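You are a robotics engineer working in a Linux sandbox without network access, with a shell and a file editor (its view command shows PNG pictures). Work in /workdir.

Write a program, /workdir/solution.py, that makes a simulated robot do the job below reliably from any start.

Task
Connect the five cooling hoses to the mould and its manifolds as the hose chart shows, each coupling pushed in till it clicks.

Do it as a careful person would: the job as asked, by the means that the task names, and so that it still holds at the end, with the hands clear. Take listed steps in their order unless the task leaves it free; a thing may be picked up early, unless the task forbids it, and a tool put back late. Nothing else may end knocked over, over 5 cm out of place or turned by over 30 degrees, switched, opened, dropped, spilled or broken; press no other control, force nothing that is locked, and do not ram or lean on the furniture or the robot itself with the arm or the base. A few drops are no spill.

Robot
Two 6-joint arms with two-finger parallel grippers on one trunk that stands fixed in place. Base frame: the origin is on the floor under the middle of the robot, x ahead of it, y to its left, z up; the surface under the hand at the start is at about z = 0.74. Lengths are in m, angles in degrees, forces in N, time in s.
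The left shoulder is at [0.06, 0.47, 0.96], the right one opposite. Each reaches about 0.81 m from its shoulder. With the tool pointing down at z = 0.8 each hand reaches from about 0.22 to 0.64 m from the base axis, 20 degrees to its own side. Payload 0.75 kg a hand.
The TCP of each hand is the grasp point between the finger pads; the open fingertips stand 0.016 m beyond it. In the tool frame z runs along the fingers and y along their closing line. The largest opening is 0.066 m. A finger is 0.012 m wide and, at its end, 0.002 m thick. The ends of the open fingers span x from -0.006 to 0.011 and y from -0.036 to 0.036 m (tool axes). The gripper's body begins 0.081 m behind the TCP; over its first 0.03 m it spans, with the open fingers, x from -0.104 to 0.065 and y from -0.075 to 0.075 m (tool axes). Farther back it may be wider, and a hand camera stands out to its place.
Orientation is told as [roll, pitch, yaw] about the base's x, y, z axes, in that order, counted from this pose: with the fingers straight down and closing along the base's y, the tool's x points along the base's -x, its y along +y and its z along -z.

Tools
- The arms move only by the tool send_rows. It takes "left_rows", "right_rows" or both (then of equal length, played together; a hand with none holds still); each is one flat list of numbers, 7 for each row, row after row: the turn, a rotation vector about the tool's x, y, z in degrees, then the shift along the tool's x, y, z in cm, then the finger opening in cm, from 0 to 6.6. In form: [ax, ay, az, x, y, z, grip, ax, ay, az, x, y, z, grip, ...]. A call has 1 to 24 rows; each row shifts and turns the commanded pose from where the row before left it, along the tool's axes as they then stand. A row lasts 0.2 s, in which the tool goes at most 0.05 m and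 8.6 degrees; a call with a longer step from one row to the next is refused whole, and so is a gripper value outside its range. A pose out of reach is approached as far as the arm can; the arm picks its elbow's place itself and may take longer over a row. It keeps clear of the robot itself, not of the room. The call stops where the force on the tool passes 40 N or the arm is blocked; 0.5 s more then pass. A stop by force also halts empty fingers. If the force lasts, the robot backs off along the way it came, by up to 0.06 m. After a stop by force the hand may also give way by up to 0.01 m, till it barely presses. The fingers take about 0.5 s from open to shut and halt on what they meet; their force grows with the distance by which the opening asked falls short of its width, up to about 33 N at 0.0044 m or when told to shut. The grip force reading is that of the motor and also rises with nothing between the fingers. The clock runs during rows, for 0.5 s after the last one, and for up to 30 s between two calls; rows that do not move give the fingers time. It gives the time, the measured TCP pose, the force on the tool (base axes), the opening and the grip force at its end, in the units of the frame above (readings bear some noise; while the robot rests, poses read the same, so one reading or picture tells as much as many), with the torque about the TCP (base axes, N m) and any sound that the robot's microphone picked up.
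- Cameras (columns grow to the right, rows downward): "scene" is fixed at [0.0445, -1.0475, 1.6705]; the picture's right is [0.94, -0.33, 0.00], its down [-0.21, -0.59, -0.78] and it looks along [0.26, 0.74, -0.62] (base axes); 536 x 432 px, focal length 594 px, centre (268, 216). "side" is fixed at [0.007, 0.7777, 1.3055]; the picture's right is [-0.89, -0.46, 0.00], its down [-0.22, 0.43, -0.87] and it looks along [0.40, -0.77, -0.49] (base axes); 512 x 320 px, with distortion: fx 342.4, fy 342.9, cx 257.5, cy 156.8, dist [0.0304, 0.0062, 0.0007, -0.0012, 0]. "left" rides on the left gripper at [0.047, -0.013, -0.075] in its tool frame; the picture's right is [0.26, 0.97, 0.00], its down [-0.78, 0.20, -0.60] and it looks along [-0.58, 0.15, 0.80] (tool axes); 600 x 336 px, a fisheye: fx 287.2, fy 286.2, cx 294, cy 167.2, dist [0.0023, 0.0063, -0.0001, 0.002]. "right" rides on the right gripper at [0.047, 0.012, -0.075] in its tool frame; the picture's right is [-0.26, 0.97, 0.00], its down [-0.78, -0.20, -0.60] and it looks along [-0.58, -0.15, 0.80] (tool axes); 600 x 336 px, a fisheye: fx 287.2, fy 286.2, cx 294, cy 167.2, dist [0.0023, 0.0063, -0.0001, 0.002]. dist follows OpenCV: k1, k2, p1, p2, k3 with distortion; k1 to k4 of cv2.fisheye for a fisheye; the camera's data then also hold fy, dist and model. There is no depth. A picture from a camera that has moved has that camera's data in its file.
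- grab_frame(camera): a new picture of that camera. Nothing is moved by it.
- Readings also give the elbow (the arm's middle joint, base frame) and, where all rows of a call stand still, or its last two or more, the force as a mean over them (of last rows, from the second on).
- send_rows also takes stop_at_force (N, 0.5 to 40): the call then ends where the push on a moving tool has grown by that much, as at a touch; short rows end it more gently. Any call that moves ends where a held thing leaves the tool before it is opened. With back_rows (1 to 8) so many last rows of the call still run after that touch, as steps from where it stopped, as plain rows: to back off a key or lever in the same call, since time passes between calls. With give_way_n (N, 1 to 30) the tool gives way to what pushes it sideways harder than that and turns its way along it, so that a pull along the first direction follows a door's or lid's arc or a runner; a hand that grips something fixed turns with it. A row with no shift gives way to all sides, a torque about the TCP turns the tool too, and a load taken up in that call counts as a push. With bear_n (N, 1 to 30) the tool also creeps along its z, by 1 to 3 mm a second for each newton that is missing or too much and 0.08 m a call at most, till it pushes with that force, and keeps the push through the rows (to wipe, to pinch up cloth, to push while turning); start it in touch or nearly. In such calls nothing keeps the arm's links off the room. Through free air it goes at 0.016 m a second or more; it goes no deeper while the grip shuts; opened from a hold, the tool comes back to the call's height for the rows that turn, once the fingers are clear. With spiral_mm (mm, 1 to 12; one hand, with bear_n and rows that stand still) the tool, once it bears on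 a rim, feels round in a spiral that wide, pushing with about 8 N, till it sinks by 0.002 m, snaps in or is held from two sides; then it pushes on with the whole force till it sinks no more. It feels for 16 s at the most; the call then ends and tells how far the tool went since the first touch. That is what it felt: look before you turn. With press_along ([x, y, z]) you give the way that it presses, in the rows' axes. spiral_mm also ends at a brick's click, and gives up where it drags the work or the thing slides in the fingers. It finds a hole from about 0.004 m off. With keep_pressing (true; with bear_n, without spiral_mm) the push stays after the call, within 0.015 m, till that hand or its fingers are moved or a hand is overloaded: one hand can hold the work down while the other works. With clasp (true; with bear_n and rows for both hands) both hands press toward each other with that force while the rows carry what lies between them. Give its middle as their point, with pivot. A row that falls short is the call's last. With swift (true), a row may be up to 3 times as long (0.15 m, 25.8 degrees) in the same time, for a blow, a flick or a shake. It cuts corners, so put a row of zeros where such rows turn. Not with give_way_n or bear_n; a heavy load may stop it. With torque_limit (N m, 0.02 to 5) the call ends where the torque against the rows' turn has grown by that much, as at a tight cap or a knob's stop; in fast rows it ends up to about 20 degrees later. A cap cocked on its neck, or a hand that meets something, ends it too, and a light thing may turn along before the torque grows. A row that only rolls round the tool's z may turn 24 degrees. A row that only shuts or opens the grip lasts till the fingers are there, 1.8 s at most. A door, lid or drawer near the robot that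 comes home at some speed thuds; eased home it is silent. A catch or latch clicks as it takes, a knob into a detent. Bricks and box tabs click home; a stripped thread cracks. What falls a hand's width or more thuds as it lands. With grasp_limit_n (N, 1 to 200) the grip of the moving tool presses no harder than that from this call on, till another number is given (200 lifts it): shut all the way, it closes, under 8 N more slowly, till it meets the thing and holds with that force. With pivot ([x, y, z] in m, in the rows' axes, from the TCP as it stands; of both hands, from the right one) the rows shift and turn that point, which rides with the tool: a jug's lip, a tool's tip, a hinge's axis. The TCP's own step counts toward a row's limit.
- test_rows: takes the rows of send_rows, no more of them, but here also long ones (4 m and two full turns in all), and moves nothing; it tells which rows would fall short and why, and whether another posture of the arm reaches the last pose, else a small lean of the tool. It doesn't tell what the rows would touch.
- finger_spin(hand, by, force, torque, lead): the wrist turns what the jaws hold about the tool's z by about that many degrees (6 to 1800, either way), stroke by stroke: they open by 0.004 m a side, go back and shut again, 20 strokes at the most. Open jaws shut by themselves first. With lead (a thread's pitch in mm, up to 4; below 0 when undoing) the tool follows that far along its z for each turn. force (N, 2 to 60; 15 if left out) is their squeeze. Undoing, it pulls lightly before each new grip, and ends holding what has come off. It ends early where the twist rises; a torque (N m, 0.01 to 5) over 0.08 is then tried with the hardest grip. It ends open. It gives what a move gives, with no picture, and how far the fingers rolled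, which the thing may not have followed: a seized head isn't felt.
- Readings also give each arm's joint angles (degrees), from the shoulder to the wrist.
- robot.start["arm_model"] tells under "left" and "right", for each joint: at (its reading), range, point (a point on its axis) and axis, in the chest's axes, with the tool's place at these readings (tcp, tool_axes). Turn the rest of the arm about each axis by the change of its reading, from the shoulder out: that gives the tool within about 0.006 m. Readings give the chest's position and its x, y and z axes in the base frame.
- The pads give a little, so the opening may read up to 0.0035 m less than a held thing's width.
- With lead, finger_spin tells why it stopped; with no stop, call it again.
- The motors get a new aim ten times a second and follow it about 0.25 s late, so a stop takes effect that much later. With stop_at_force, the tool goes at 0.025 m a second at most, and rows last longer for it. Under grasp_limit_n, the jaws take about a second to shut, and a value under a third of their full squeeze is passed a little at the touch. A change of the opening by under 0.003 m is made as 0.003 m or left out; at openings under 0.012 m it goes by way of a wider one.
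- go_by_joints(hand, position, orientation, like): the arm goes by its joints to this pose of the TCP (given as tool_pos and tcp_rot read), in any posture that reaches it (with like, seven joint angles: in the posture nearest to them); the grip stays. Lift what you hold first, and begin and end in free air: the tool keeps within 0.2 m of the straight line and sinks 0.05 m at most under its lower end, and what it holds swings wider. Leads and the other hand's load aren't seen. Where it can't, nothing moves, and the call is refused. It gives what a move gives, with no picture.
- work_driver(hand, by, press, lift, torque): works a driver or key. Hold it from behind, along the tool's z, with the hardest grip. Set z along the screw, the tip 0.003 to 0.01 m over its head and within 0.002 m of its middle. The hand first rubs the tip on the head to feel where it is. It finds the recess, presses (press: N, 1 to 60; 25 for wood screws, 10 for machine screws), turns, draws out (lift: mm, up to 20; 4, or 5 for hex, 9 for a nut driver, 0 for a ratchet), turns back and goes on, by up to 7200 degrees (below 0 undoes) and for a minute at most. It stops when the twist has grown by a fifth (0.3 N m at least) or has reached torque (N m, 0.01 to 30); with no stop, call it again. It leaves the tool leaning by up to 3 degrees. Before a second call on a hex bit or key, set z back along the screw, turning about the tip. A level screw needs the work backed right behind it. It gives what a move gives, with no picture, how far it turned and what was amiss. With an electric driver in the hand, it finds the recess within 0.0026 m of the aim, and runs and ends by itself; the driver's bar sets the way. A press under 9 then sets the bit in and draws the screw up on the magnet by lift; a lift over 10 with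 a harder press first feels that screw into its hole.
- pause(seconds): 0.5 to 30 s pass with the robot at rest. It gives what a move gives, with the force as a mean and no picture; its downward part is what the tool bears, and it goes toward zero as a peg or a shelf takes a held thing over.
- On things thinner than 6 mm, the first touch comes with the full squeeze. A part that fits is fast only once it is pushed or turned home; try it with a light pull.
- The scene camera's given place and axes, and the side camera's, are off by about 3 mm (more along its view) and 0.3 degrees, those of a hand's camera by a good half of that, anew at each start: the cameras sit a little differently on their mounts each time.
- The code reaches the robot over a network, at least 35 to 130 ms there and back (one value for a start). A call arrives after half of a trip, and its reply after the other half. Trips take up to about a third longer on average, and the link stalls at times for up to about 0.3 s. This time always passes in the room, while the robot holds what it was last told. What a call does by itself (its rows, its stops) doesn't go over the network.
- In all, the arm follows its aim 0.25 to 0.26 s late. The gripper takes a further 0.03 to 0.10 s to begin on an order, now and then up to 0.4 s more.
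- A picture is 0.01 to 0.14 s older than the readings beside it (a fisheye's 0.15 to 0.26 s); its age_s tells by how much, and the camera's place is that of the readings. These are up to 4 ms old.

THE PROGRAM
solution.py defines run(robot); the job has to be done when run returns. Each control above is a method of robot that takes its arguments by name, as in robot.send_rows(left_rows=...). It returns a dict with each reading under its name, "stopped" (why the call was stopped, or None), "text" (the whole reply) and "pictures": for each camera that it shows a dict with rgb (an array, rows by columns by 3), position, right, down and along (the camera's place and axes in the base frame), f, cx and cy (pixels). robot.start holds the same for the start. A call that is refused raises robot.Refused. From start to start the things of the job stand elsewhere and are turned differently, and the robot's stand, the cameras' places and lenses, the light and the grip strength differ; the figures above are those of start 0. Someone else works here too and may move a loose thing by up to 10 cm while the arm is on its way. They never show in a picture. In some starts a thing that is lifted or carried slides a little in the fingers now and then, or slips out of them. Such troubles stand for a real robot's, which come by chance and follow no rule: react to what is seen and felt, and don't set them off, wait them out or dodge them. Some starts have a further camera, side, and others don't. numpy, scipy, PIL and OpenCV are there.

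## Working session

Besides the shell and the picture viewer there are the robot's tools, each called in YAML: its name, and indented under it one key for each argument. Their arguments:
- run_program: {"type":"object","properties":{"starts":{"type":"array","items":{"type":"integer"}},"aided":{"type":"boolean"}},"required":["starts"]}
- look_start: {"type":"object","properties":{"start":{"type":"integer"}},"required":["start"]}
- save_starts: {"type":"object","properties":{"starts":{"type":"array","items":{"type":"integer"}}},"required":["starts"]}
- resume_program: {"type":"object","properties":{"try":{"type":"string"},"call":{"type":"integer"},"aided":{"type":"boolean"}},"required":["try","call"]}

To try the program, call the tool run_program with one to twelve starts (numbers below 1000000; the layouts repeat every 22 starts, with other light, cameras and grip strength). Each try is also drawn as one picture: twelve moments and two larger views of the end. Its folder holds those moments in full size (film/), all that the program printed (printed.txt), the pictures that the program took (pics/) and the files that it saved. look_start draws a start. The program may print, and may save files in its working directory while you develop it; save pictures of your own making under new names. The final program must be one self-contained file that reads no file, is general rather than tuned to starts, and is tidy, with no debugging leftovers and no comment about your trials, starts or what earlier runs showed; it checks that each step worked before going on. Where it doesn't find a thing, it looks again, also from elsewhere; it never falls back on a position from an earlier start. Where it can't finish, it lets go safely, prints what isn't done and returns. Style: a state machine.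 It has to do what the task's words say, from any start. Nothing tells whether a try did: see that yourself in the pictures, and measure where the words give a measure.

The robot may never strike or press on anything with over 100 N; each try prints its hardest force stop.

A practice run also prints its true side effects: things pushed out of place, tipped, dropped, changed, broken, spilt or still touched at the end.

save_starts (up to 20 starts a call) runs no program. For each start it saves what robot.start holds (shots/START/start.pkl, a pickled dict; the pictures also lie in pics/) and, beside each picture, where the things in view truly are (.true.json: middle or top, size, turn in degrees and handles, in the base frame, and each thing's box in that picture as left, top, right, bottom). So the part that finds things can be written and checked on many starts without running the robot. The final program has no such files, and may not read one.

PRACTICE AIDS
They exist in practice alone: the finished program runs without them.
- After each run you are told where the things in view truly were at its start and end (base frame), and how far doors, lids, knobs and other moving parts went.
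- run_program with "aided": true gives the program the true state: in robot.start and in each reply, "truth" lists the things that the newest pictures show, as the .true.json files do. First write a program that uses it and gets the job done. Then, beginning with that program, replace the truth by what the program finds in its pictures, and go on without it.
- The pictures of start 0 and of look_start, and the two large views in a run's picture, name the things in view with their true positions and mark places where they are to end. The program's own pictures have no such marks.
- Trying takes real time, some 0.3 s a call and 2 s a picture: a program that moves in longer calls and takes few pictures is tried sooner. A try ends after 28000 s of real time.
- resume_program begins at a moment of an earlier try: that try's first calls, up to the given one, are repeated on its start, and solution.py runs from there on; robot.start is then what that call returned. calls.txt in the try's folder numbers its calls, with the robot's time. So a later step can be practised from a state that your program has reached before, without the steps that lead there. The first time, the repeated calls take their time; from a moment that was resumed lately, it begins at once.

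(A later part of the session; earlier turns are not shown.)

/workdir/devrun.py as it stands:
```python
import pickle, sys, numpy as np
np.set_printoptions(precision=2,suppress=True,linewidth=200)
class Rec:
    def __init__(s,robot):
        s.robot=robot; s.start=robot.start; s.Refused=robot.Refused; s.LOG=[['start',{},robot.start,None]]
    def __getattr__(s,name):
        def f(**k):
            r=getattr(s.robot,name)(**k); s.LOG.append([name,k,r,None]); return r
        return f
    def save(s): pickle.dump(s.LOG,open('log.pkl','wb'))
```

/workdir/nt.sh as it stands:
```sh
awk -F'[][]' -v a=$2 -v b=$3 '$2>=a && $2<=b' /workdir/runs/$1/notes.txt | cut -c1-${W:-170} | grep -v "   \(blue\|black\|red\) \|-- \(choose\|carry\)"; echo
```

```bash
cd /workdir && W=200 ./nt.sh 039_start163 494 700
```

```text
[494] loose red(-78,-456,9|-9|0.81) red(-60,-338,9|-8|0.79)
[494] plan 3.70 red(-60,-338)>4 red(-78,-456)>C
[494] move right red [ -60.1 -338.3    8. ] 4 {'lean': 17, 'roll': 0, 'place': -0.006, 'opening': 0.034} roll 16 cost 1.76 None
[494] -- approach
[497]   seen [2.4 0.4 0.1] 32 0.98 0
[498] -- pick
[499]   seen [ 0.5 -0.2  0.1] 34 0.83 0
[500]   down [ 0.6  0.7 12.8] [-4.8 -1.4  3.5]
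[501]   down [0.7 1.  3.8] [-4.7 -3.1  3.9]
[502]   down [0.8 1.  0.8] [-6.9 -3.9  7.6]
[503]   shut 0.0145 [0.7 3.8 0.5]
[503]   taken [-2.2 -0.  12.8] [-0.955 -0.     0.297]
[504] -- aim
[505]   held [-2.1 -0.  12.4] [-0.958  0.006  0.287] 17.9 
[506]   tip [-19.6  -1.   -4.7] [ 1.    -0.006 -0.003]
[507]   tip [-15.5  -0.8  -2.1]
[508]   held [-2.1  0.1 12.5] [-0.957  0.011  0.29 ] 18.3 
[509]   tip [-10.3  -0.7  -1.1]
[510]   tip [-5.1 -1.   0.2]
[511]   held [-2.1  0.  12.4] [-0.958  0.009  0.286] 16.5 
[512]   tip [-4.3 -0.4 -0.1]
[513]   tip [-0.6 -0.4  0.3]
[514]   tip [0.5 0.3 1.1]
[514] -- push
[515]   press 4/0.0 [ 3.  -0.7  0.8] [-0.5  5.6  1.7]   b0.0 [-0.4 -0.2]
[516]   press 8/0.0 [ 4.  -0.2  0.5] [-18.9  -8.2   1.6]   b0.0 [0.1 0. ]
[517]   press 12/0.6 [ 9.5 -0.4  0.7] [-10.3   2.9   2.7]   b0.0 [0.5 0.1]
[518]   press 16/5.6 [11.5 -0.1  0.9] [-24.6 -12.9   3.4]   b0.0 [-0.2 -0.1]
[519]   press 16/5.6 [11.7 -0.1  0.9] [-25.  -12.2   3.3]   b0.4 [-0.2 -0.1]
[520]   press 17/5.6 [13.2  1.3 -2. ] [-3.9 11.4  5.9]   b0.8 [-0.3  0. ]
[521]   press 19/9.0 [12.9  0.8 -1.7] [-24.3 -13.1  -1.8]   b0.8 [-0.3  0. ]
[522]   press 19/9.5 [14.   1.2 -1.6] [-18.5  -4.7  -2.5]   b1.2 [-0.4  0.2]
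[523]   press 21/13.0 [14.2  0.7 -0.8] [-21.8 -11.   -3.9]   b1.2 [-0.8  0.1]
[524]   press 23/16.0 [14.5  0.8  0.2] [-13.3  -2.5  -2.9]   b1.2 [-1.   0.1]
[525]   press 25/18.6 [14.6  0.8  0.3] [-15.6  -5.   -3.3]   b1.2 [-0.9  0. ]
[526]   press 27/20.2 [14.7  0.7  0.3] [-23.8 -13.4  -5.2]   b1.2 [-1.  0.]
[527]   press 28/20.2 [14.5  1.6 -0.6] [ 9.6 10.3  1.1]  stopped in row 3 (right hand): the force on the tool passed its limit at 40 N (the readings are from after the stop); the commanded pose is now
[528]   press 0/0.0 [11.8  1.4 -0.4] [-12.4 -13.6  -2. ]   b0.0 [ 0.3 -0.3]
[529]   press -6/-0.0 [ 9.8  2.1 -0.6] [14.3  9.1 -1. ]   b0.0 [ 0. -0.]
[530]   press -10/-0.0 [-41.4  37.  -11.3] [13.1 18.5 -4.3]   b0.0 [ 4.6 -1.4]
[531]   press 0/0.0 [-42.3  34.4 -17.5] [ 9.7 13.5 -3.1]   b0.0 [-0.2  0.4]
[532] -- aim
[533]   held [-0.4 -0.1 11.9] [-0.976  0.008  0.217] 20.6 SLID
[534]   tip [-23.3  -0.7   2.2] [ 1.     0.005 -0.   ]
[535]   tip [-14.6  -0.9   0.1]
[536]   held [ 0.2 -0.3 10.9] [-0.972 -0.003  0.236] 16.9 
[537]   tip [-10.5  -1.4  -0.1]
[538]   tip [-6.3 -0.2  0.8]
[539]   held [ 0.  -0.3 11.2] [-0.975 -0.002  0.223] 15.0 
[540]   tip [-4.1 -0.4  0.6]
[541]   tip [-1.5 -0.4  0.8]
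[542]   tip [ 1.5 -1.1  0.5]
[542] -- push
[543]   press 4/0.0 [ 3.1 -0.3  0.3] [-12.3  -9.4   2.9]   b0.0 [-0.3 -1. ]
[544]   press 8/0.0 [5.4 0.  0. ] [-12.   -2.9   1.5]   b0.0 [-0.1 -0.7]
[545]   press 12/0.9 [ 9.5 -0.4  0.3] [-21.7  -9.3   0. ]   b0.0 [-0.1 -0.2]
[546]   press 14/3.9 [10.6 -0.5  0.1] [-26.  -13.8   0.7]   b0.0 [-0.5 -0.3]
[547]   press 14/3.9 [11.1 -0.3 -0.1] [-28.4 -17.2   3.3]   b0.4 [-0.5 -0.4]
[548]   press 15/3.9 [11.8  0.3 -0.7] [-29.7 -17.9   0.7]   b0.8 [-0.6 -0.3]
[549]   press 15/4.2 [12.   0.3 -0.6] [-25.5 -13.6   0.3]   b1.2 [-0.9 -0.3]
[550]   press 16/4.5 [14.2  1.2 -1. ] [10.4 11.3 -1.1]  stopped in row 3 (right hand): the force on the tool passed its limit at 40 N (the readings are from after the stop); the commanded pose is now 
[551]   press 0/0.0 [13.5  0.9 -0.6] [-12.8 -14.1  -4. ]   b0.0 [ 0.2 -0.1]
[552]   press -6/-0.0 [13.2  1.4 -0.6] [25. 18. -5.]   b0.0 [0.3 0.5]
[553]   press -10/-0.0 [-40.5  40.6  -1.2] [-1.3 -1.4 -1.2]   b0.0 [ 4.9 -1.2]
[554]   press 0/0.0 [-41.5  37.  -11.9] [ 2.3  0.2 -3.5]   b0.0 [-0.5 -0. ]
[555] -- aim
[556]   held [ 0.6 -0.3 10.4] [-0.984 -0.003  0.177] 19.3 
[556] PRINT Setback: the coupling has turned too far in the fingers
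[556] -- recover
[556] -- lay_down
[558]   held [ 0.9 -0.2 10.1] [-0.982 -0.007  0.189] 18.0 
[559] -- let_go
[561] -- survey
[573] loose red(-123,-249,7|65|0.82) red(-105,-301,10|-1|0.80)
[573]   seat 4 0.35 8.2 18
[573] plan 2.79 red(-105,-301)>4 red(-123,-249)>C
[573] move right red [-104.6 -300.6    8. ] 4 {'lean': 31, 'roll': 0, 'place': -0.006, 'opening': 0.034} roll 8 cost 1.80 None
[573] -- approach
[576]   seen [ 0.8 -0.1  0.1] 19 0.75 0
[577] -- pick
[578]   seen [ 5.8 -0.2  0.1] 25 0.76 0
[579]   down [-3.2 -0.1 12.7] [-4.7 -2.7  5.1]
[580]   down [-1.8  1.1  4. ] [-3.9 -3.2  5.1]
[581]   down [-0.1  1.5  1.5] [-8.4 -4.5 10.7]
[582]   shut 0.0147 [0.7 4.8 1.5]
[582]   taken [-0.8 -0.  14.7] [-0.857 -0.     0.516]
[583] -- aim
[584]   held [ 1.4 -0.4 11.7] [-0.838  0.     0.546] 25.4 
[585]   tip [-21.6  -5.3  -7.2] [ 1.    -0.002 -0.005]
[586]   tip [-20.4   1.5   2.7] [ 1.    -0.009 -0.006]
[587]   tip [-14.5  -0.2   0.7]
[588]   held [ 0.9 -0.4 12.6] [-0.843  0.007  0.537] 24.9 
[589]   tip [-10.8  -1.1   0.3]
[590]   tip [-6.5 -0.2 -0.4]
[591]   held [ 0.8 -0.4 12.7] [-0.845  0.013  0.535] 24.9 
[592]   tip [-3.1  0.2  0.8]
[593]   tip [-1.3  0.9  0.1]
[594]   tip [ 1.8 -0.3 -0.6]
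[594] -- push
[595]   press 4/0.0 [ 3.4 -2.2 -0.8] [-1.9  5.2  0.9]   b0.0 [-0.2  0.3]
[596]   press 8/0.0 [ 3.9 -2.4 -2. ] [-5.7  5.1 -0.1]   b0.0 [0.  0.2]
[597]   press 12/1.2 [ 4.1 -2.5 -1.9] [-8.7  9.9 -0.9]   b0.0 [-0.3  0.1]
[598]   press 16/6.8 [ 4.  -1.9 -2. ] [-10.8   7.6  -1. ]   b0.0 [-0.3  0.1]
[599]   press 18/9.5 [ 3.9 -1.2 -2. ] [-17.5  -4.6  -1.8]   b0.0 [0.3 0. ]
[600]   press 20/12.0 [ 8.7 -0.9  2.5] [-22.7 -14.5  -4.2]   b0.0 [0.5 0.5]
[601]   press 22/13.8 [10.3 -0.9  3.2] [-23.5 -15.8  -5.5]   b0.0 [ 0.3 -0.1]
[602]   press 22/12.7 [10.6 -0.7  2.9] [-24.  -15.4   1.9]   b0.4 [ 0.3 -0.2]
[603]   press 23/12.1 [10.9 -0.9  2.8] [-17.8  -3.1   5. ]   b0.8 [ 0.2 -0.2]
[604]   press 25/14.4 [11.9 -0.6  2.3] [-25.  -15.1   6.2]   b0.8 [ 0.1 -0.2]
[605]   press 25/14.4 [12.4 -0.2  1.9] [-17.2  -1.1   6.7]   b1.2 [ 0.1 -0.1]
[606]   press 27/16.9 [12.6 -0.3  1.6] [-20.2  -7.6   5.4]   b1.2 [-0.  -0.1]
[607]   press 28/16.9 [12.8 -0.3  1.5] [-23.7 -10.8   6.1]   b1.6 [-0.2 -0.2]
[608]   press 28/16.9 [13.  -0.3  1.4] [-30.7 -22.2   7.6]   b2.0 [-0.1 -0.3]
[609]   press 28/16.9 [14.2  0.1  1.1] [-26.9 -16.7   6. ]   b2.4 [-0.1 -0.3]
[610]   press 13/1.0 [14.9 -0.1 -0.4] [-19.3  -8.3   8.2]   b0.0 [ 0.  -0.5]
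[611]   press 0/0.0 [14.4  0.8 -0.5] [11.1 16.1 -0.6]   b0.0 [0.4 0.5]
[612]   press -6/-0.0 [11.4  1.3 -0.7] [ 1.9 -5.6 -1.7]   b0.0 [ 0.2 -0.3]
[613]   press -10/-0.0 [-38.6  40.3  -3.8] [ 7.6 13.6 -4. ]   b0.0 [ 4.7 -0.8]
[614]   press 0/0.0 [-39.9  40.1  -3. ] [ -7.3 -12.7   2.4]   b0.0 [-0.9  0.3]
[615] -- aim
[616]   held [ 2.1 -0.6 12.1] [-0.868  0.006  0.496] 25.3 
[617]   tip [-21.9   0.8   3.2] [1.    0.    0.001]
[618]   tip [-15.8  -0.6   0.9]
[619]   held [ 2.5 -0.5 11.8] [-0.894  0.011  0.448] 23.7 SLID
[620]   tip [-9.5  0.2  1.9]
[621]   tip [-7.1 -0.1  0.4]
[622]   held [ 2.5 -0.5 11.5] [-0.891  0.006  0.453] 24.7 
[623]   tip [-3.4  0.3  0.6]
[624]   tip [-1.9 -0.1 -0. ]
[625]   tip [0.7 0.3 0.1]
[625] -- push
[626]   press 4/0.0 [ 2.9 -1.   0.6] [-4.5  0.3  1.6]   b0.0 [-0.3  2.5]
[627]   press 8/0.0 [ 3.9 -0.4  0.2] [-15.   -7.6   0.6]   b0.0 [0.  1.8]
[628]   press 12/0.6 [ 5.8 -0.3  0.5] [-19.3  -9.6  -0.3]   b0.0 [0.2 0.9]
[629]   press 14/3.1 [ 9.6 -0.4  0.6] [-18.7  -9.7  -1.7]   b0.0 [0.2 0.5]
[630]   press 16/5.6 [11.  -0.3  0.6] [-25.5 -15.6   1.7]   b0.0 [-0.1 -0.6]
[631]   press 16/5.6 [11.1 -0.3  0.6] [-26.8 -17.6   3.7]   b0.4 [-0.2 -0.8]
[632]   press 17/5.6 [11.9  0.2  0.3] [-12.8   1.6   4.6]   b0.8 [-0.7 -1. ]
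[633]   press 19/8.6 [12.9  0.6 -0.7] [-8.8  6.6  3. ]   b0.8 [-0.5 -0.8]
[634]   press 21/11.5 [13.2  0.6 -1.1] [-20.6  -9.2   0.2]   b0.8 [-0.4 -0.7]
[635]   press 23/14.9 [13.5  0.3 -0. ] [-12.6   0.   -1.7]   b0.8 [-0.5 -0.8]
[636]   press 25/18.0 [14.7  1.1  0.2] [10.9 14.5  1.5]  stopped in row 3 (right hand): the force on the tool passed its limit at 40 N (the readings are from after the stop); the commanded pose is now
[637]   press 0/0.0 [14.6  1.2  0.2] [ 5.   6.5 -1.7]   b0.0 [ 0.1 -0.4]
[638]   press -6/-0.0 [14.2  1.3  0.3] [23.  19.4 -5.4]   b0.0 [ 0.5 -0.1]
[639]   press -10/-0.0 [ 8.4  2.2 -0.7] [10.3  2.7 -1.7]   b0.0 [ 0.  -0.8]
[640]   press -14/-3.1 [-53.5  43.4 -14.8] [ 8.  15.6 -6.2]   b0.0 [ 5.5 -2.2]
[641]   press 0/0.0 [-53.4  42.4 -11.3] [ -9.2 -18.1   2.5]   b0.0 [-0.3  0.7]
[642] -- aim
[643]   held [ 2.6 -0.5 12.5] [-0.937  0.002  0.35 ] 27.2 SLID
[643] PRINT Setback: the coupling has turned too far in the fingers
[643] -- recover
[643] -- lay_down
[645]   held [ 2.3 -0.5 12.7] [-0.936 -0.013  0.35 ] 20.4 
[646] -- let_go
[648] -- survey
[658] loose red(-105,-233,8|31|0.88) red(-75,-198,8|-5|0.82)
[658]   seat 4 0.35 9.3 13
[658] plan 2.45 red(-75,-198)>4 red(-105,-233)>C
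[658] move right red [ -74.8 -198.1    8. ] 4 {'lean': 25, 'roll': 0, 'place': -0.006, 'opening': 0.0235} roll 16 cost 1.80 None
[658] -- approach
[661]   seen [ 1.3 -0.2 -0.1] 33 0.98 73
[662] -- pick
[663]   seen [ 0.3 -0.1  0.1] 32 0.87 43
[664]   down [-1.6 -1.  12.6] [-5.3 -4.9  3.6]
[665]   down [0.5 1.2 4. ] [-5.6 -5.4  4.4]
[666]   down [0.6 1.2 1. ] [-7.5 -6.6  6.3]
[667]   shut 0.0145 [1.6 1.9 0.7]
[667]   taken [-0.8 -0.  13.2] [-0.908  0.     0.418]
[668] -- aim
[669]   held [-1.1 -0.1 12.4] [-0.9    0.005  0.435] 22.7 
[670]   tip [-21.1  -3.4  -2.9] [ 1.    -0.01  -0.005]
[671]   tip [-14.9  -2.   -1.1]
[672]   held [-1.5 -0.1 12.9] [-0.901  0.009  0.435] 21.1 
[673]   tip [-9.4 -2.1 -0. ]
[674]   tip [-6.4 -0.5  0.1]
[675]   held [-1.6 -0.2 13.1] [-0.902  0.013  0.432] 21.7 
[676]   tip [-4.1  0.2  0.3]
[677]   tip [-0.8 -0.3  0. ]
[678]   tip [-0.1  0.5  0.8]
[678] -- push
[679]   press 4/0.0 [ 3.1 -0.9  0.1] [-5.4 -1.7  2.6]   b0.0 [ 0.1 -0.4]
[680]   press 8/0.0 [ 4.8 -0.7  0.5] [-11.   -4.2   3.7]   b0.0 [ 0.2 -0.2]
[681]   press 12/0.3 [ 6.5 -0.9  0.5] [-17.1  -5.3   3. ]   b0.0 [ 0.2 -0.1]
[682]   press 16/5.6 [10.2 -1.1  1.1] [-20.7 -10.1   1.6]   b0.0 [0.1 0.1]
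[683]   press 18/8.1 [11.7 -0.8  1.1] [-18.2  -5.2   3.2]   b0.0 [-0.1 -0.3]
[684]   press 20/10.5 [12.3 -0.6  0.8] [-29.7 -17.8   5.4]   b0.0 [-0.5 -0.6]
[685]   press 20/10.5 [13.1 -0.2  0.3] [-17.1  -3.    6.3]   b0.4 [-0.8 -0.4]
[686]   press 22/13.2 [16.5 -0.4  0.2] [-23.2 -12.9   0.7] snap  b0.4 [-0.3  0.2]
[687]   press 20/10.5 [17.  -0.3 -0.3] [-31.1 -20.2   5.1]   b0.0 [-0.4 -0.3]
[688]   press 10/0.0 [16.9 -0.1 -0.4] [-16.5  -4.5   6.9]   b0.0 [-0.2 -0.4]
[689]   press 0/0.0 [16.6  0.5 -0.1] [ 7.  10.8  3. ]   b0.0 [0.  0.3]
[690]   press -6/-0.0 [16.1  1.  -0. ] [11.5  5.8 -4.5]   b0.0 [0.6 0.3]
[691]   press 0/0.0 [16.2  0.2  0. ] [-10.2 -12.   -0.8]   b0.0 [0.2 0. ]
[691] -- let_go
[693] -- survey
[699] loose red(-90,-235,8|-39|0.82)
[699] plan 0.39 red(-90,-235)>C
[699] move right red [ -89.6 -234.7    8. ] C {'lean': 25, 'roll': 0, 'place': -0.006, 'opening': 0.034} roll 0 cost 0.34 None
[699] -- approach
```

```bash
cd /workdir && ls runs | tail -50 | tr '\n' ' '; ls runs/038_start166; cat runs/038_start166/printed.txt | cut -c1-300; cat src/e_coupling.py | sed -n 1,253p
```

```text
025_start81 025_start85 025_start89 025_start94 026_start68 027_start68 028_start85 029_start94 030_start79 031_start110 031_start112 031_start113 031_start114 031_start117 031_start118 031_start120 031_start126 031_start127 031_start128 031_start130 031_start131 032_start987654 033_start200 033_start211 033_start217 033_start987654 034_start132 034_start133 034_start135 034_start137 034_start138 034_start141 034_start143 034_start146 035_start135 036_start137 037_start138 038_start155 038_start159 038_start160 038_start163 038_start165 038_start166 038_start167 038_start168 038_start169 038_start173 039_start160 039_start163 039_start166 calls.txt
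film
film.png
pics
printed.txt
solution.py
All five hoses are connected.
# ---------------------------------------------------------------- couplings
# Places along a coupling's axis count from its middle toward its nose.

TAIL, SLEEVE_END, COLLAR_START, COLLAR_END, NOSE_TIP = -0.026, -0.0158, 0.0043, 0.012, 0.0269
SLEEVE_RADIUS, COLLAR_RADIUS, NOSE_RADIUS, FERRULE_RADIUS, HOSE_RADIUS = 0.0077, 0.0078, 0.00416, 0.0055, 0.0042
NOSE_ROUNDING, LYING_HEIGHT, HOME_DEPTH = 0.0035, 0.008, 0.015
COLOURS = ("blue", "black", "red")
COLOUR_STEP = {"blue": (BLUE, -1), "black": (LIGHT, 1), "red": (RED, -1)}
SIGHT = 0.45
LOOSE = np.diag([0.004, 0.004, 0.003, 0.12, 0.12, 0.08]) ** 2
HELD = np.diag([0.002, 0.0003, 0.002, 0.04, 0.015, 0.04]) ** 2


class Coupling:
    """A coupling's colour, middle and axis."""

    def __init__(self, colour, middle, axis, port=None):
        self.colour, self.middle, self.axis, self.port = colour, np.asarray(middle, float), unit(axis), port

    def at(self, place):
        return self.middle + np.multiply.outer(place, self.axis)

    def moved(self, pose):
        return Coupling(self.colour, pose(self.middle), pose.R @ self.axis)

    def plus(self, twist):
        return Coupling(self.colour, self.middle + twist[:3], self.axis + twist[3:])

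    def outline(self, eye):
        """Edge points as seen from the eye: points, tangents, outward directions, and the colour step at each."""
        step, brass = COLOUR_STEP[self.colour], (YELLOW, -1)
        close = np.linalg.norm(eye - self.middle) < 0.125
        steel = (LIGHT, 1) if close else step
        sight = eye - self.middle
        lengthwise = sight @ self.axis
        front = sight - lengthwise * self.axis
        distance, front = np.linalg.norm(front), unit(front)
        flank = np.cross(self.axis, front)
        rows = []

        def sides(places, radius, kind):
            sine = min(radius / distance, 0.9)
            for place, sign in itertools.product(places, (1, -1)):
                outward = sine * front + sign * math.sqrt(1 - sine ** 2) * flank
                rows.append((*self.at(place) + radius * outward, *self.axis, *outward, *kind))

        def ring(place, radius, angles, way, kind):
            for angle in np.radians(angles):
                radial, tangent = math.cos(angle) * front + math.sin(angle) * flank, math.cos(angle) * flank - math.sin(angle) * front
                rows.append((*self.at(place) + radius * radial, *tangent, *way * self.axis, *kind))

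        sides(np.linspace(-0.014, 0.003, 7), SLEEVE_RADIUS, step)
        sides((0.0065, 0.0085, 0.0105), COLLAR_RADIUS, brass)
        shaded = COLLAR_END + 0.0064 * max(0, (COLLAR_END - lengthwise) / distance)
        sides([place for place in (0.015, 0.017, 0.019, 0.021, 0.0225) if place > shaded], NOSE_RADIUS, brass)
        ring(COLLAR_START, SLEEVE_RADIUS, range(-60, 61, 15), 1, step if self.colour == "red" else (YELLOW, 1))
        if lengthwise < SLEEVE_END:
            ring(SLEEVE_END, FERRULE_RADIUS, range(-60, 61, 15 if close else 20), 1, (steel[0], -steel[1]))
            ring(COLLAR_END, COLLAR_RADIUS, (-70, -55, 55, 70), 1, brass)
        else:
            ring(SLEEVE_END, SLEEVE_RADIUS, range(-60, 61, 20), -1, step)
        ring(TAIL, HOSE_RADIUS if lengthwise < TAIL else FERRULE_RADIUS, range(-45, 46, 15 if close else 30), 1, steel)
        centre = self.at(NOSE_TIP - NOSE_ROUNDING)
        toward = unit(eye - centre)
        ahead = unit(self.axis - (self.axis @ toward) * toward)
        for angle in np.radians(range(-60, 61, 20)):
            outward = math.cos(angle) * ahead + math.sin(angle) * flank
            rim = (NOSE_RADIUS - NOSE_ROUNDING) * unit(outward - (outward @ self.axis) * self.axis)
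            rows.append((*centre + rim + NOSE_ROUNDING * outward, *np.cross(toward, outward), *outward, *brass))
        rows = np.array(rows)
        return rows[:, :3], rows[:, 3:6], rows[:, 6:9], rows[:, 9].astype(int), rows[:, 10]

    def fitted(self, views, spread, reaches=(6, 4, 3, 2, 2)):
        """The coupling drawn onto its edges in the views, with the count of the edges that agree."""
        prior, twist = np.linalg.inv(spread), np.zeros(6)
        for reach in reaches:
            now, slopes, misses = self.plus(twist), [np.zeros((0, 6))], [np.zeros(0)]
            for view in views:
                points, tangents, outward, channel, sign = now.outline(view.pose.p)
                pixels, normals = view.normals(points, tangents, outward)
                found, spots = view.edges(pixels, normals, channel, sign, reach, least=2.5)
                found &= view.shows(pixels)
                slope = view.slopes(points, normals)
                turning = np.cross(np.cross(points - now.middle, slope), now.axis)
                slopes.append(np.c_[slope, turning][found])
                misses.append(((pixels - spots) * normals).sum(1)[found])
            slope, miss, change = np.concatenate(slopes), np.concatenate(misses), np.zeros(6)
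            for _ in range(4):
                left = miss + slope @ change
                weight = 1 / (1 + (left / (0.3 * reach)) ** 2) ** 2 / (0.3 * reach) ** 2
                information = slope.T @ (slope * weight[:, None]) + prior
                change -= np.linalg.solve(information, slope.T @ (weight * left) + prior @ (twist + change))
            twist = twist + change
        result = self.plus(twist)
        result.agree = int((np.abs(miss + slope @ change) < 0.8).sum())
        return result


def found_in_grip(view, expected):
    """The coupling between the fingers, how well its edges match, and whether it has slid; that takes a clearly better match."""
    fields, across = view.gradients(1.0, 2), np.cross(expected.axis, Y)
    shifts = combinations_of(np.arange(-0.014, 0.0141, 0.0007), np.arange(-0.005, 0.0051, 0.0007)) @ np.array([expected.axis, across])

    def match(coupling, shifts=np.zeros((1, 3))):
        points, tangents, outward, channel, sign = coupling.outline(view.pose.p)
        normals = view.normals(points, tangents, outward)[1] * sign[:, None]
        u, v = np.moveaxis(view.project(points + shifts[:, None]), -1, 0)
        scores = sum(ndimage.map_coordinates(fields[..., k], [np.broadcast_to(channel, u.shape), v, u], order=1) @ normals[:, k] for k in (0, 1))
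        return coupling.plus(np.r_[shifts[scores.argmax()], 0, 0, 0]), scores.max()

    rough = sorted((match(expected.plus(np.r_[0, 0, 0, tilt * across]), shifts) for tilt in np.arange(-0.6, 0.61, 0.04)), key=lambda m: -m[1])
    slid = max((match(guess.fitted([view], HELD / 4, (3, 2, 2))) for guess, _ in rough[:4]), key=lambda m: m[1])
    unmoved = match(expected.fitted([view], HELD))
    clearly_better = max(1.12 * unmoved[1] + 0.5, np.clip(1.35 * unmoved[1], 13.5, 19))
    return (*slid, True) if slid[1] > clearly_better else (*unmoved, False)


def likeness(view, middles, axes):
    """How much the picture looks like a coupling of each colour at each of many poses (0 to 1), and the share in sight."""
    sight = view.pose.p - middles
    front = unit(sight - (sight * axes).sum(1)[:, None] * axes)
    flank = np.cross(axes, front)

    def patch(places, radius, across):
        points = np.array([middles + place * axes + aside * flank + math.sqrt(max(radius ** 2 - aside ** 2, 0)) * front
                           for place in places for aside in across])
        pixels = view.project(points)
        shown = view.shows(pixels, 1)
        return lambda layer, unseen: np.where(shown, view.sample(layer, pixels), unseen).mean(0), shown.mean(0)

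    collar, collar_shown = patch((0.0068, 0.0102), SLEEVE_RADIUS, (-0.0058, 0, 0.0058))
    nose, nose_shown = patch((0.016, 0.020, 0.0235), NOSE_RADIUS, (-0.002, 0.002))
    around, _ = patch((0.023, 0.028), 0, (-0.0075, 0.0075))
    ahead, _ = patch((0.034,), 0, (0,))
    sleeve, sleeve_shown = patch((-0.0135, -0.008, -0.003, 0.002), SLEEVE_RADIUS, (-0.0055, 0, 0.0055))
    ferrule, _ = patch((-0.0215,), FERRULE_RADIUS, (-0.002, 0.002))
    beside, _ = patch((-0.010, 0.0), 0, (-0.0112, 0.0112))
    brass, blue, red = (view.shades[name] for name in ("brass", "blue", "red"))
    coloured = np.maximum(np.maximum(blue, red), brass)
    shared = 0.3 * collar(brass, 0.6) + 0.15 * nose(brass, 0.6) - 0.2 * around(brass, 0.1) - 0.05 * ahead(brass, 0.1) + \
        0.1 * (1 - ferrule(coloured, 0.3))
    lit = collar(view.smooth[..., 0], MAT_LEVEL) + 10
    black = np.clip((0.62 - sleeve(view.channels[LIGHT], 0.3 * MAT_LEVEL) / lit) / 0.25, 0, 1) * (1 - sleeve(coloured, 0.3))
    scores = [shared + 0.45 * sleeve(blue, 0.6) - 0.1 * beside(blue, 0.1), shared + 0.42 * black,
              shared + 0.45 * sleeve(red, 0.6) - 0.1 * beside(red, 0.1)]
    return np.array(scores), (collar_shown + nose_shown + 2 * sleeve_shown) / 4


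def joint_likeness(views, middles, axes):
    """The likeness for each colour over all views that show the poses, the nearer counting more; and how many show them."""
    total, weights, count = 0.5 * 0.1, 0.1, 0.0
    for view in views:
        distance = np.linalg.norm(middles.mean(0) - view.pose.p)
        if distance < SIGHT and view.shows(view.project(middles)).any() and not behind_mould(view.pose.p, middles.mean(0)):
            scores, shown = likeness(view, middles, axes)
            weight = (shown * 0.3 / max(distance, 0.2)) ** 2
            total, weights, count = total + weight * scores, weights + weight, count + shown
    return total / weights * np.ones((3, len(middles))), count * np.ones(len(middles))


def brass_spots(view):
    """Pixels in the middle of the patches of brass that are big enough for a coupling's collar and nose."""
    brass = cv2.morphologyEx(((view.shades["brass"] > 0.5) & ~view.hidden).astype(np.uint8), cv2.MORPH_OPEN, disc(1))
    count, labels, stats, centres = cv2.connectedComponentsWithStats(brass)
    for label in range(1, count):
        distance = np.linalg.norm(view.on_level(centres[label], LYING_HEIGHT) - view.pose.p)
        area = stats[label, cv2.CC_STAT_AREA] * (distance / view.focal[0]) ** 2
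        if distance < SIGHT and area > 45e-6:
            pixels = np.argwhere(labels == label)[:, ::-1].astype(np.float32)
            cv2.setRNGSeed(0)
            parts = int(min(area / 330e-6 + 1, 4))
            for spot in cv2.kmeans(pixels, parts, None, (cv2.TERM_CRITERIA_MAX_ITER, 10, 0), 2, cv2.KMEANS_PP_CENTERS)[2]:
                yield distance, view, spot


def coupling_round(views, point, tilts):
    """The coupling that best explains brass at this point, or None."""
    yaw, tilt, place, aside = (g.ravel() for g in np.meshgrid(
        np.radians(np.arange(0, 360, 9)), np.radians(tilts), np.arange(0.006, 0.021, 0.0028), (-0.002, 0, 0.002)))
    axes = np.stack([np.cos(yaw) * np.cos(tilt), np.sin(yaw) * np.cos(tilt), np.sin(tilt)], 1)
    middles = point - place[:, None] * axes - aside[:, None] * unit(np.cross(Z, axes))
    scores, _ = joint_likeness(views, middles, axes)
    colour, best = np.unravel_index(scores.argmax(), scores.shape)
    if scores[colour, best] < 0.52:
        return None
    near = [view for view in views if np.linalg.norm(point - view.pose.p) < SIGHT and not behind_mould(view.pose.p, point)]
    fit = Coupling(COLOURS[colour], middles[best], axes[best]).fitted(near, LOOSE, (3.5, 3, 3, 2, 2))
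    scores, count = joint_likeness(views, fit.middle[None], fit.axis[None])
    fit.colour, fit.score, fit.seen = COLOURS[scores.argmax()], float(scores.max()), float(count[0])
    return fit if fit.score > 0.6 and fit.agree >= 14 and fit.seen > 0.6 else None


def raised_brass(views, view, spot):
    """The point on the spot's ray at which the other views agree best that there is brass, or None."""
    points = np.array([view.on_level(spot, height) for height in np.arange(0.012, 0.08, 0.002)])
    votes, voters = np.zeros(len(points)), np.full(len(points), 0.3)
    for other in views:
        if other is not view and np.linalg.norm(points[0] - other.pose.p) < SIGHT:
            pixels = other.project(points)
            shown = other.shows(pixels)
            votes, voters = votes + shown * other.sample(other.shades["brass"], pixels), voters + shown
    agreement = ndimage.gaussian_filter1d(votes / voters, 1.5)
    return points[agreement.argmax()] if agreement.max() > 0.4 else None


def coupling_in(port, colour, depth=HOME_DEPTH):
    return Coupling(colour, port_mouth(port) + (depth - NOSE_TIP) * X, X, port)


def seated_depth(views, port):
    """How deep a coupling of the port's colour sits in it, going by where its sleeve meets its collar; None if none shows there."""
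    outside, depths = coupling_in(port, PORT_COLOUR[port], 0.0), np.arange(0.001, 0.0171, 0.00025)
    shifts, angles = depths[:, None] * X, np.radians(np.arange(-45, 46, 15))[:, None]
    scores = joint_likeness(views, outside.middle + shifts, np.tile(X, (len(depths), 1)))[0][COLOURS.index(outside.colour)]
    steps = scores.copy()
    for view in views:
        sight = view.pose.p - outside.middle
        if np.linalg.norm(sight) < SIGHT:
            front = unit(sight * (0, 1, 1))
            ring = outside.at(COLLAR_START) + SLEEVE_RADIUS * (np.cos(angles) * front + np.sin(angles) * np.cross(X, front))
            layer = -view.channels[RED] if outside.colour == "red" else view.channels[YELLOW]
            sleeve, collar = (view.project(ring + shifts[:, None] + step * X) for step in (-0.001, 0.001))
            steps += (view.sample(layer, collar) - view.sample(layer, sleeve)) @ (view.shows(sleeve) & view.shows(collar)).all(0)
    note("  seat", port, "%.2f %.1f %.0f" % (scores.max(), 1e3 * depths[steps.argmax()], steps.max()))  #DBG
    return depths[steps.argmax()] if scores.max() > 0.56 else None


def likeliest(view, coupling, twists):
    """The coupling changed by that one of the twists with which it best matches the view."""
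    scores = likeness(view, coupling.middle + twists[:, :3], unit(coupling.axis + twists[:, 3:]))[0]
    return coupling.plus(twists[scores[COLOURS.index(coupling.colour)].argmax()])


def loose_couplings(views, plugged=()):
    """The couplings that the views show, but for the plugged ones; the surest first."""
    ports = np.array([port_mouth(port) + depth * X for port in PORT_Y for depth in (0, 0.005)])
    known, found = np.concatenate([ports, *(c.at(np.array([0.008, 0.016])) for c in plugged)]), []
    for _, view, spot in sorted(itertools.chain(*map(brass_spots, views)), key=lambda entry: entry[0]):
        ray, lying = view.rays(spot), view.on_level(spot, LYING_HEIGHT)
        sure = [c.at(np.array([0.008, 0.014, 0.02])) for c in found if c.score > 0.75]
        if np.linalg.norm(np.cross(np.concatenate([known, *sure]) - view.pose.p, ray), axis=1).min() < 0.0075:
            continue
        options = [] if behind_mould(view.pose.p, lying) else [coupling_round(views, lying, (0,))]
        if not any(c and c.score > 0.78 for c in options):
            raised = raised_brass(views, view, spot)
            if raised is not None and not behind_mould(view.pose.p, raised):
                options.append(coupling_round(views, raised, (-30, -15, 0, 15, 30)))
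        found += sorted(filter(None, options), key=lambda c: -c.score)[:1]
    kept = list(plugged)
    for coupling in sorted(found, key=lambda c: -c.score - 0.02 * min(c.seen, 3)):
        if all(np.linalg.norm(coupling.at(0.008) - other.at(0.008)) > 0.011 for other in kept):
            kept.append(coupling)
    return kept[len(plugged):]
```

```bash
cd /workdir && ls runs/038_start166/pics | tail -30 | tr '\n' ' '; echo; grep -n "snap\|click\|stopp\|pop" runs/038_start166/calls.txt | cut -c1-250 | head -30; tail -3 runs/038_start166/calls.txt | cut -c1-300; cat pv.py | head -40; grep -h "seat" runs/039_start166/notes.txt
```

```text
570_right.json 570_right.png 580_right.json 580_right.png 589_right.json 589_right.png 592_right.json 592_right.png 595_right.json 595_right.png 599_right.json 599_right.png 602_right.json 602_right.png 623_right.json 623_right.png 626_right.json 626_right.png 629_right.json 629_right.png 649_right.json 649_right.png 651_right.json 651_right.png 653_left.json 653_left.png 656_left.json 656_left.png 659_left.json 659_left.png 
607 849.8 s grab_frame
608 853.0 s send_rows
609 854.9 s send_rows
# pv.py RUN call call ... : pictures at or after these calls
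import sys,pickle,numpy as np,cv2,glob,os
run=sys.argv[1]; L=pickle.load(open(f'runs/{run}/log.pkl','rb'))
base=min(int(os.path.basename(f)[:-4]) for f in glob.glob(f'runs/{run}/states/*.pkl'))
T=[]
for c in map(int,sys.argv[2:]):
    while L[c-base][0]!='grab_frame': c+=1
    im=list(L[c-base][2]['pictures'].values())[0]['rgb'].copy(); im=np.clip(im*(150/np.percentile(im,75)),0,255).astype(np.uint8); cv2.putText(im,str(c),(5,15),0,0.6,(0,255,0)); T.append(im)
while len(T)%2: T.append(0*T[0])
cv2.imwrite('tmp/a.png',np.vstack([np.hstack(T[k:k+2]) for k in range(0,len(T),2)])[...,::-1])
[617]   seat 1 0.75 14.8 388
[617]   seat 2 0.72 14.5 387
[617]   seat 3 0.71 14.0 373
[617]   seat 4 0.73 15.0 262
[617]   seat 5 0.71 14.2 216
[617]   seat 6 0.76 14.2 253
[617]   seat A 0.76 15.2 362
[617]   seat B 0.72 14.8 466
[617]   seat C 0.71 14.5 222
[617]   seat D 0.72 14.8 216
[617]   seat 1 0.75 14.8 388
[617]   seat 2 0.72 14.5 387
[617]   seat 3 0.71 14.0 373
[617]   seat 4 0.73 15.0 262
[617]   seat 5 0.71 14.2 216
[617]   seat 6 0.76 14.2 253
[617]   seat A 0.76 15.2 362
[617]   seat B 0.72 14.8 466
[617]   seat C 0.71 14.5 222
[617]   seat D 0.72 14.8 216
```

```bash
cd /workdir && cat > tmp/v166.py <<'E'
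import cv2,numpy as np
T=[cv2.imread(f'runs/038_start166/pics/{n}.png') for n in ('651_right','653_left','649_right','656_left')]
T=[np.clip(im*(150/np.percentile(im,75)),0,255).astype(np.uint8) for im in T]
cv2.imwrite('tmp/a.png',cv2.resize(np.vstack([np.hstack(T[:2]),np.hstack(T[2:])]),None,fx=1.4,fy=1.4,interpolation=cv2.INTER_CUBIC))
E
python3 tmp/v166.py; cat stub.py; cat rs.sh; tail -12 runs/038_start166/calls.txt; wc -l runs/038_start166/calls.txt
```

```text
import sys; sys.path.insert(0,'/workdir')
from harness import run
cat > /workdir/solution.py <<EOF
import sys; sys.path.insert(0,'/workdir'); import harness
def run(robot): harness.run(robot,resume=('$1',$2))
EOF
598 837.5 s send_rows
599 837.6 s grab_frame
600 840.4 s send_rows
601 840.5 s grab_frame
602 843.1 s send_rows
603 845.4 s send_rows
604 845.6 s grab_frame
605 847.5 s send_rows
606 849.6 s send_rows
607 849.8 s grab_frame
608 853.0 s send_rows
609 854.9 s send_rows
609 runs/038_start166/calls.txt
```

View /workdir/tmp/a.png

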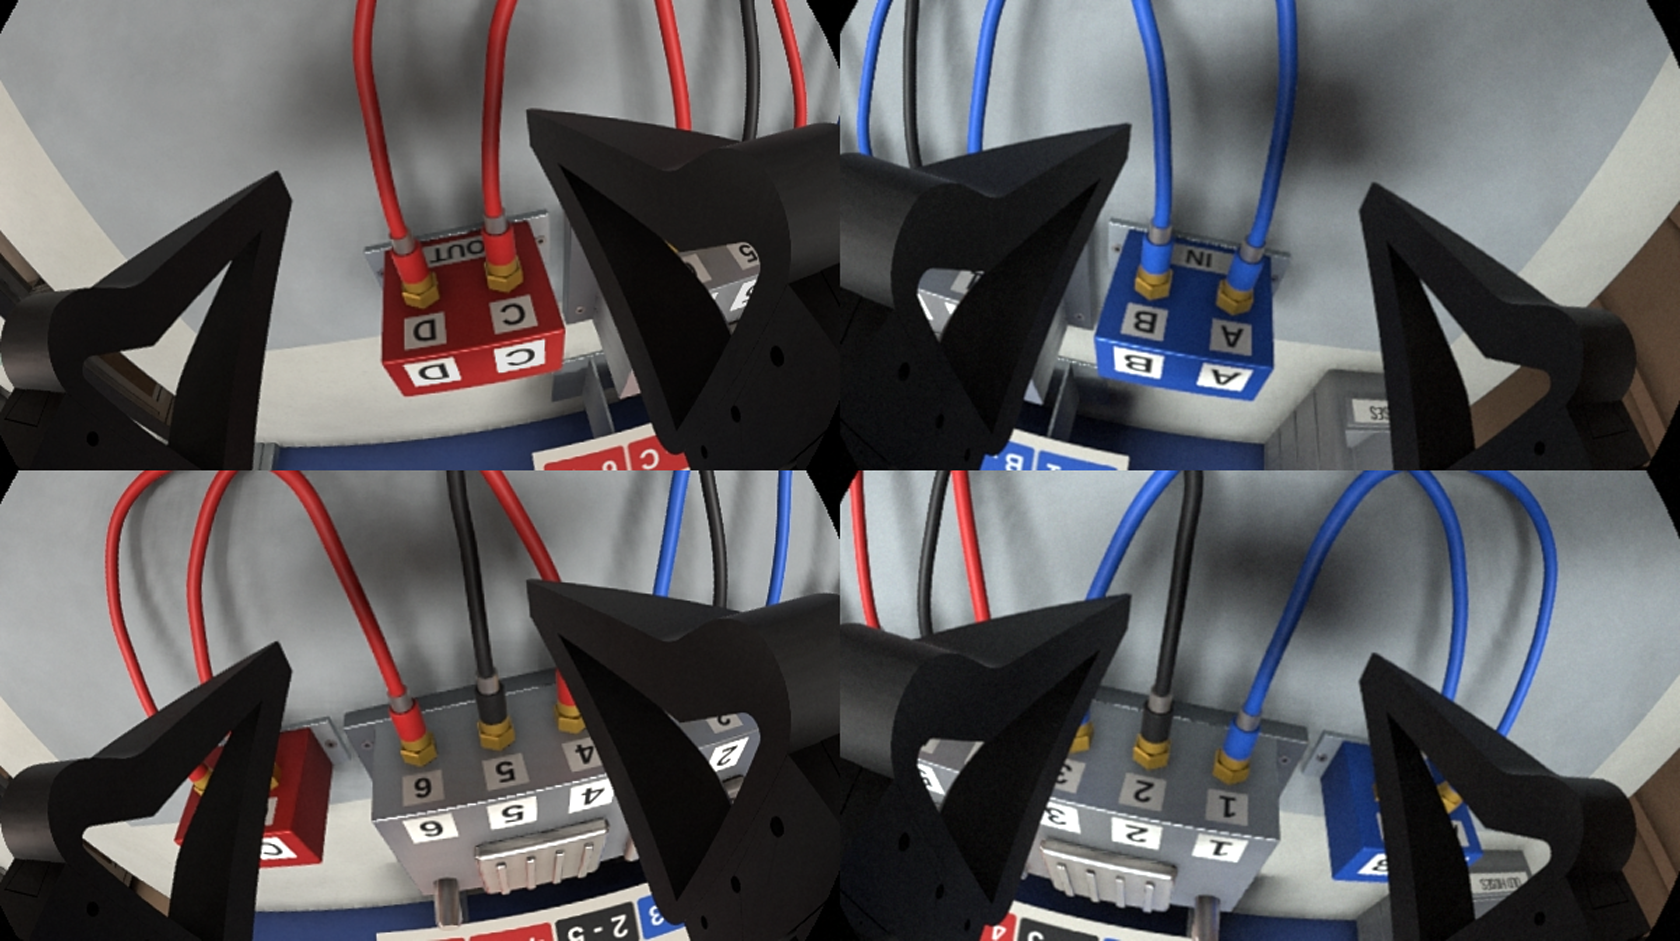

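```bash
cd /workdir && cat > tmp/v166.py <<'E'
import cv2,numpy as np
im=cv2.imread(f'runs/038_start166/pics/659_left.png')
im=np.clip(im*(150/np.percentile(im,75)),0,255).astype(np.uint8)
cv2.imwrite('tmp/a.png',cv2.resize(im[120:260,170:380],None,fx=6,fy=6,interpolation=cv2.INTER_CUBIC))
E
python3 tmp/v166.py; cat harness.py
```

```text
import sys,time,pickle,traceback,os,shutil,copy; sys.path.insert(0,'/workdir')
import numpy as np, cv2
import prog
from devrun import Rec
import rec
np.set_printoptions(precision=1,suppress=True,linewidth=200)
class P(pickle.Pickler):
    def persistent_id(s,o): return 'robot' if isinstance(o,Rec) else None
def restore(path,R):
    class U(pickle.Unpickler):
        def persistent_load(s,i): return R
    return U(open(path,'rb')).load()
def run(robot,resume=None,script=None,echo=False):
    """resume=(try,call)"""
    R=Rec(robot); f=open('notes.txt','w'); n=[0]; base=resume[1] if resume else 0; box={}
    call=lambda:base+len(R.LOG)-1
    os.makedirs('states',exist_ok=True)
    def note(*a):
        t=['[%d]'%call(),*[np.array2string(x,precision=3) if isinstance(x,np.ndarray) and abs(np.linalg.norm(x)-1)<1e-6 else x for x in a]]
        print(*t,file=f); f.flush()
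        if echo: print(*t)
        if a[0]=='--' and not os.path.exists('states/%d.pkl'%call()):
            with open('states/%d.pkl'%call(),'wb') as g: P(g).dump((box['job'],a[1]))
    def snapshot(job,views,C):
        n[0]+=1; im=rec.draw(views,C,job.hoses,S=760); cv2.putText(im,'%d call %d'%(n[0],call()),(5,15),0,0.5,(0,255,0))
        cv2.imwrite('survey%02d.png'%n[0],im[...,::-1])
        pickle.dump(dict(views=[(v.rgb,v.side,v.opening,v.focal,v.centre,v.dist,v.pose.R,v.pose.p,[h.white for h in job.hands if h.side==v.side][0]) for v in views],clicked=set(job.latched),
            hoses=[(h.colour,h.path,[(c.middle,c.axis,c.port) for c in h.ends]) for h in job.hoses]),open('survey%02d.pkl'%n[0],'wb'))
    prog.note,prog.snapshot=note,snapshot
    def pr(*a):
        note('PRINT',*a)
        if not echo: print('[%d]'%call(),*[str(x)[:110] for x in a])
    prog.print=pr
    t=time.time()
    try:
        if resume:
            job,state=restore('/workdir/runs/%s/states/%d.pkl'%resume,R)
            for k,v in vars(prog.Job.__new__(prog.Job)).items(): job.__dict__.setdefault(k,v)
            box['job']=job
            job.__dict__.setdefault('not_snug',set())
            for h in job.hands: h.__dict__.setdefault('sounds',[])
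            if script: script(job)
            else: job.resume_at=state; job.run()
        else:
            job=box['job']=prog.Job(R); job.run()
    except Exception: note(traceback.format_exc()); print(traceback.format_exc()[-600:])
    finally:
        if not isinstance(robot,Fake): R.save()
        print('real %.0f s'%(time.time()-t))
class Fake:
    class Refused(Exception): pass
    def __init__(s,path): s.L=pickle.load(open(path,'rb')); s.start=s.L[0][2]; s.i=0
    def __getattr__(s,name):
        def f(**k):
            s.i+=1; assert s.L[s.i][0]==name,(s.i,name); return s.L[s.i][2]
        return f
if __name__=='__main__':
    os.chdir('runs/'+sys.argv[1]); run(Fake('log.pkl'))
```

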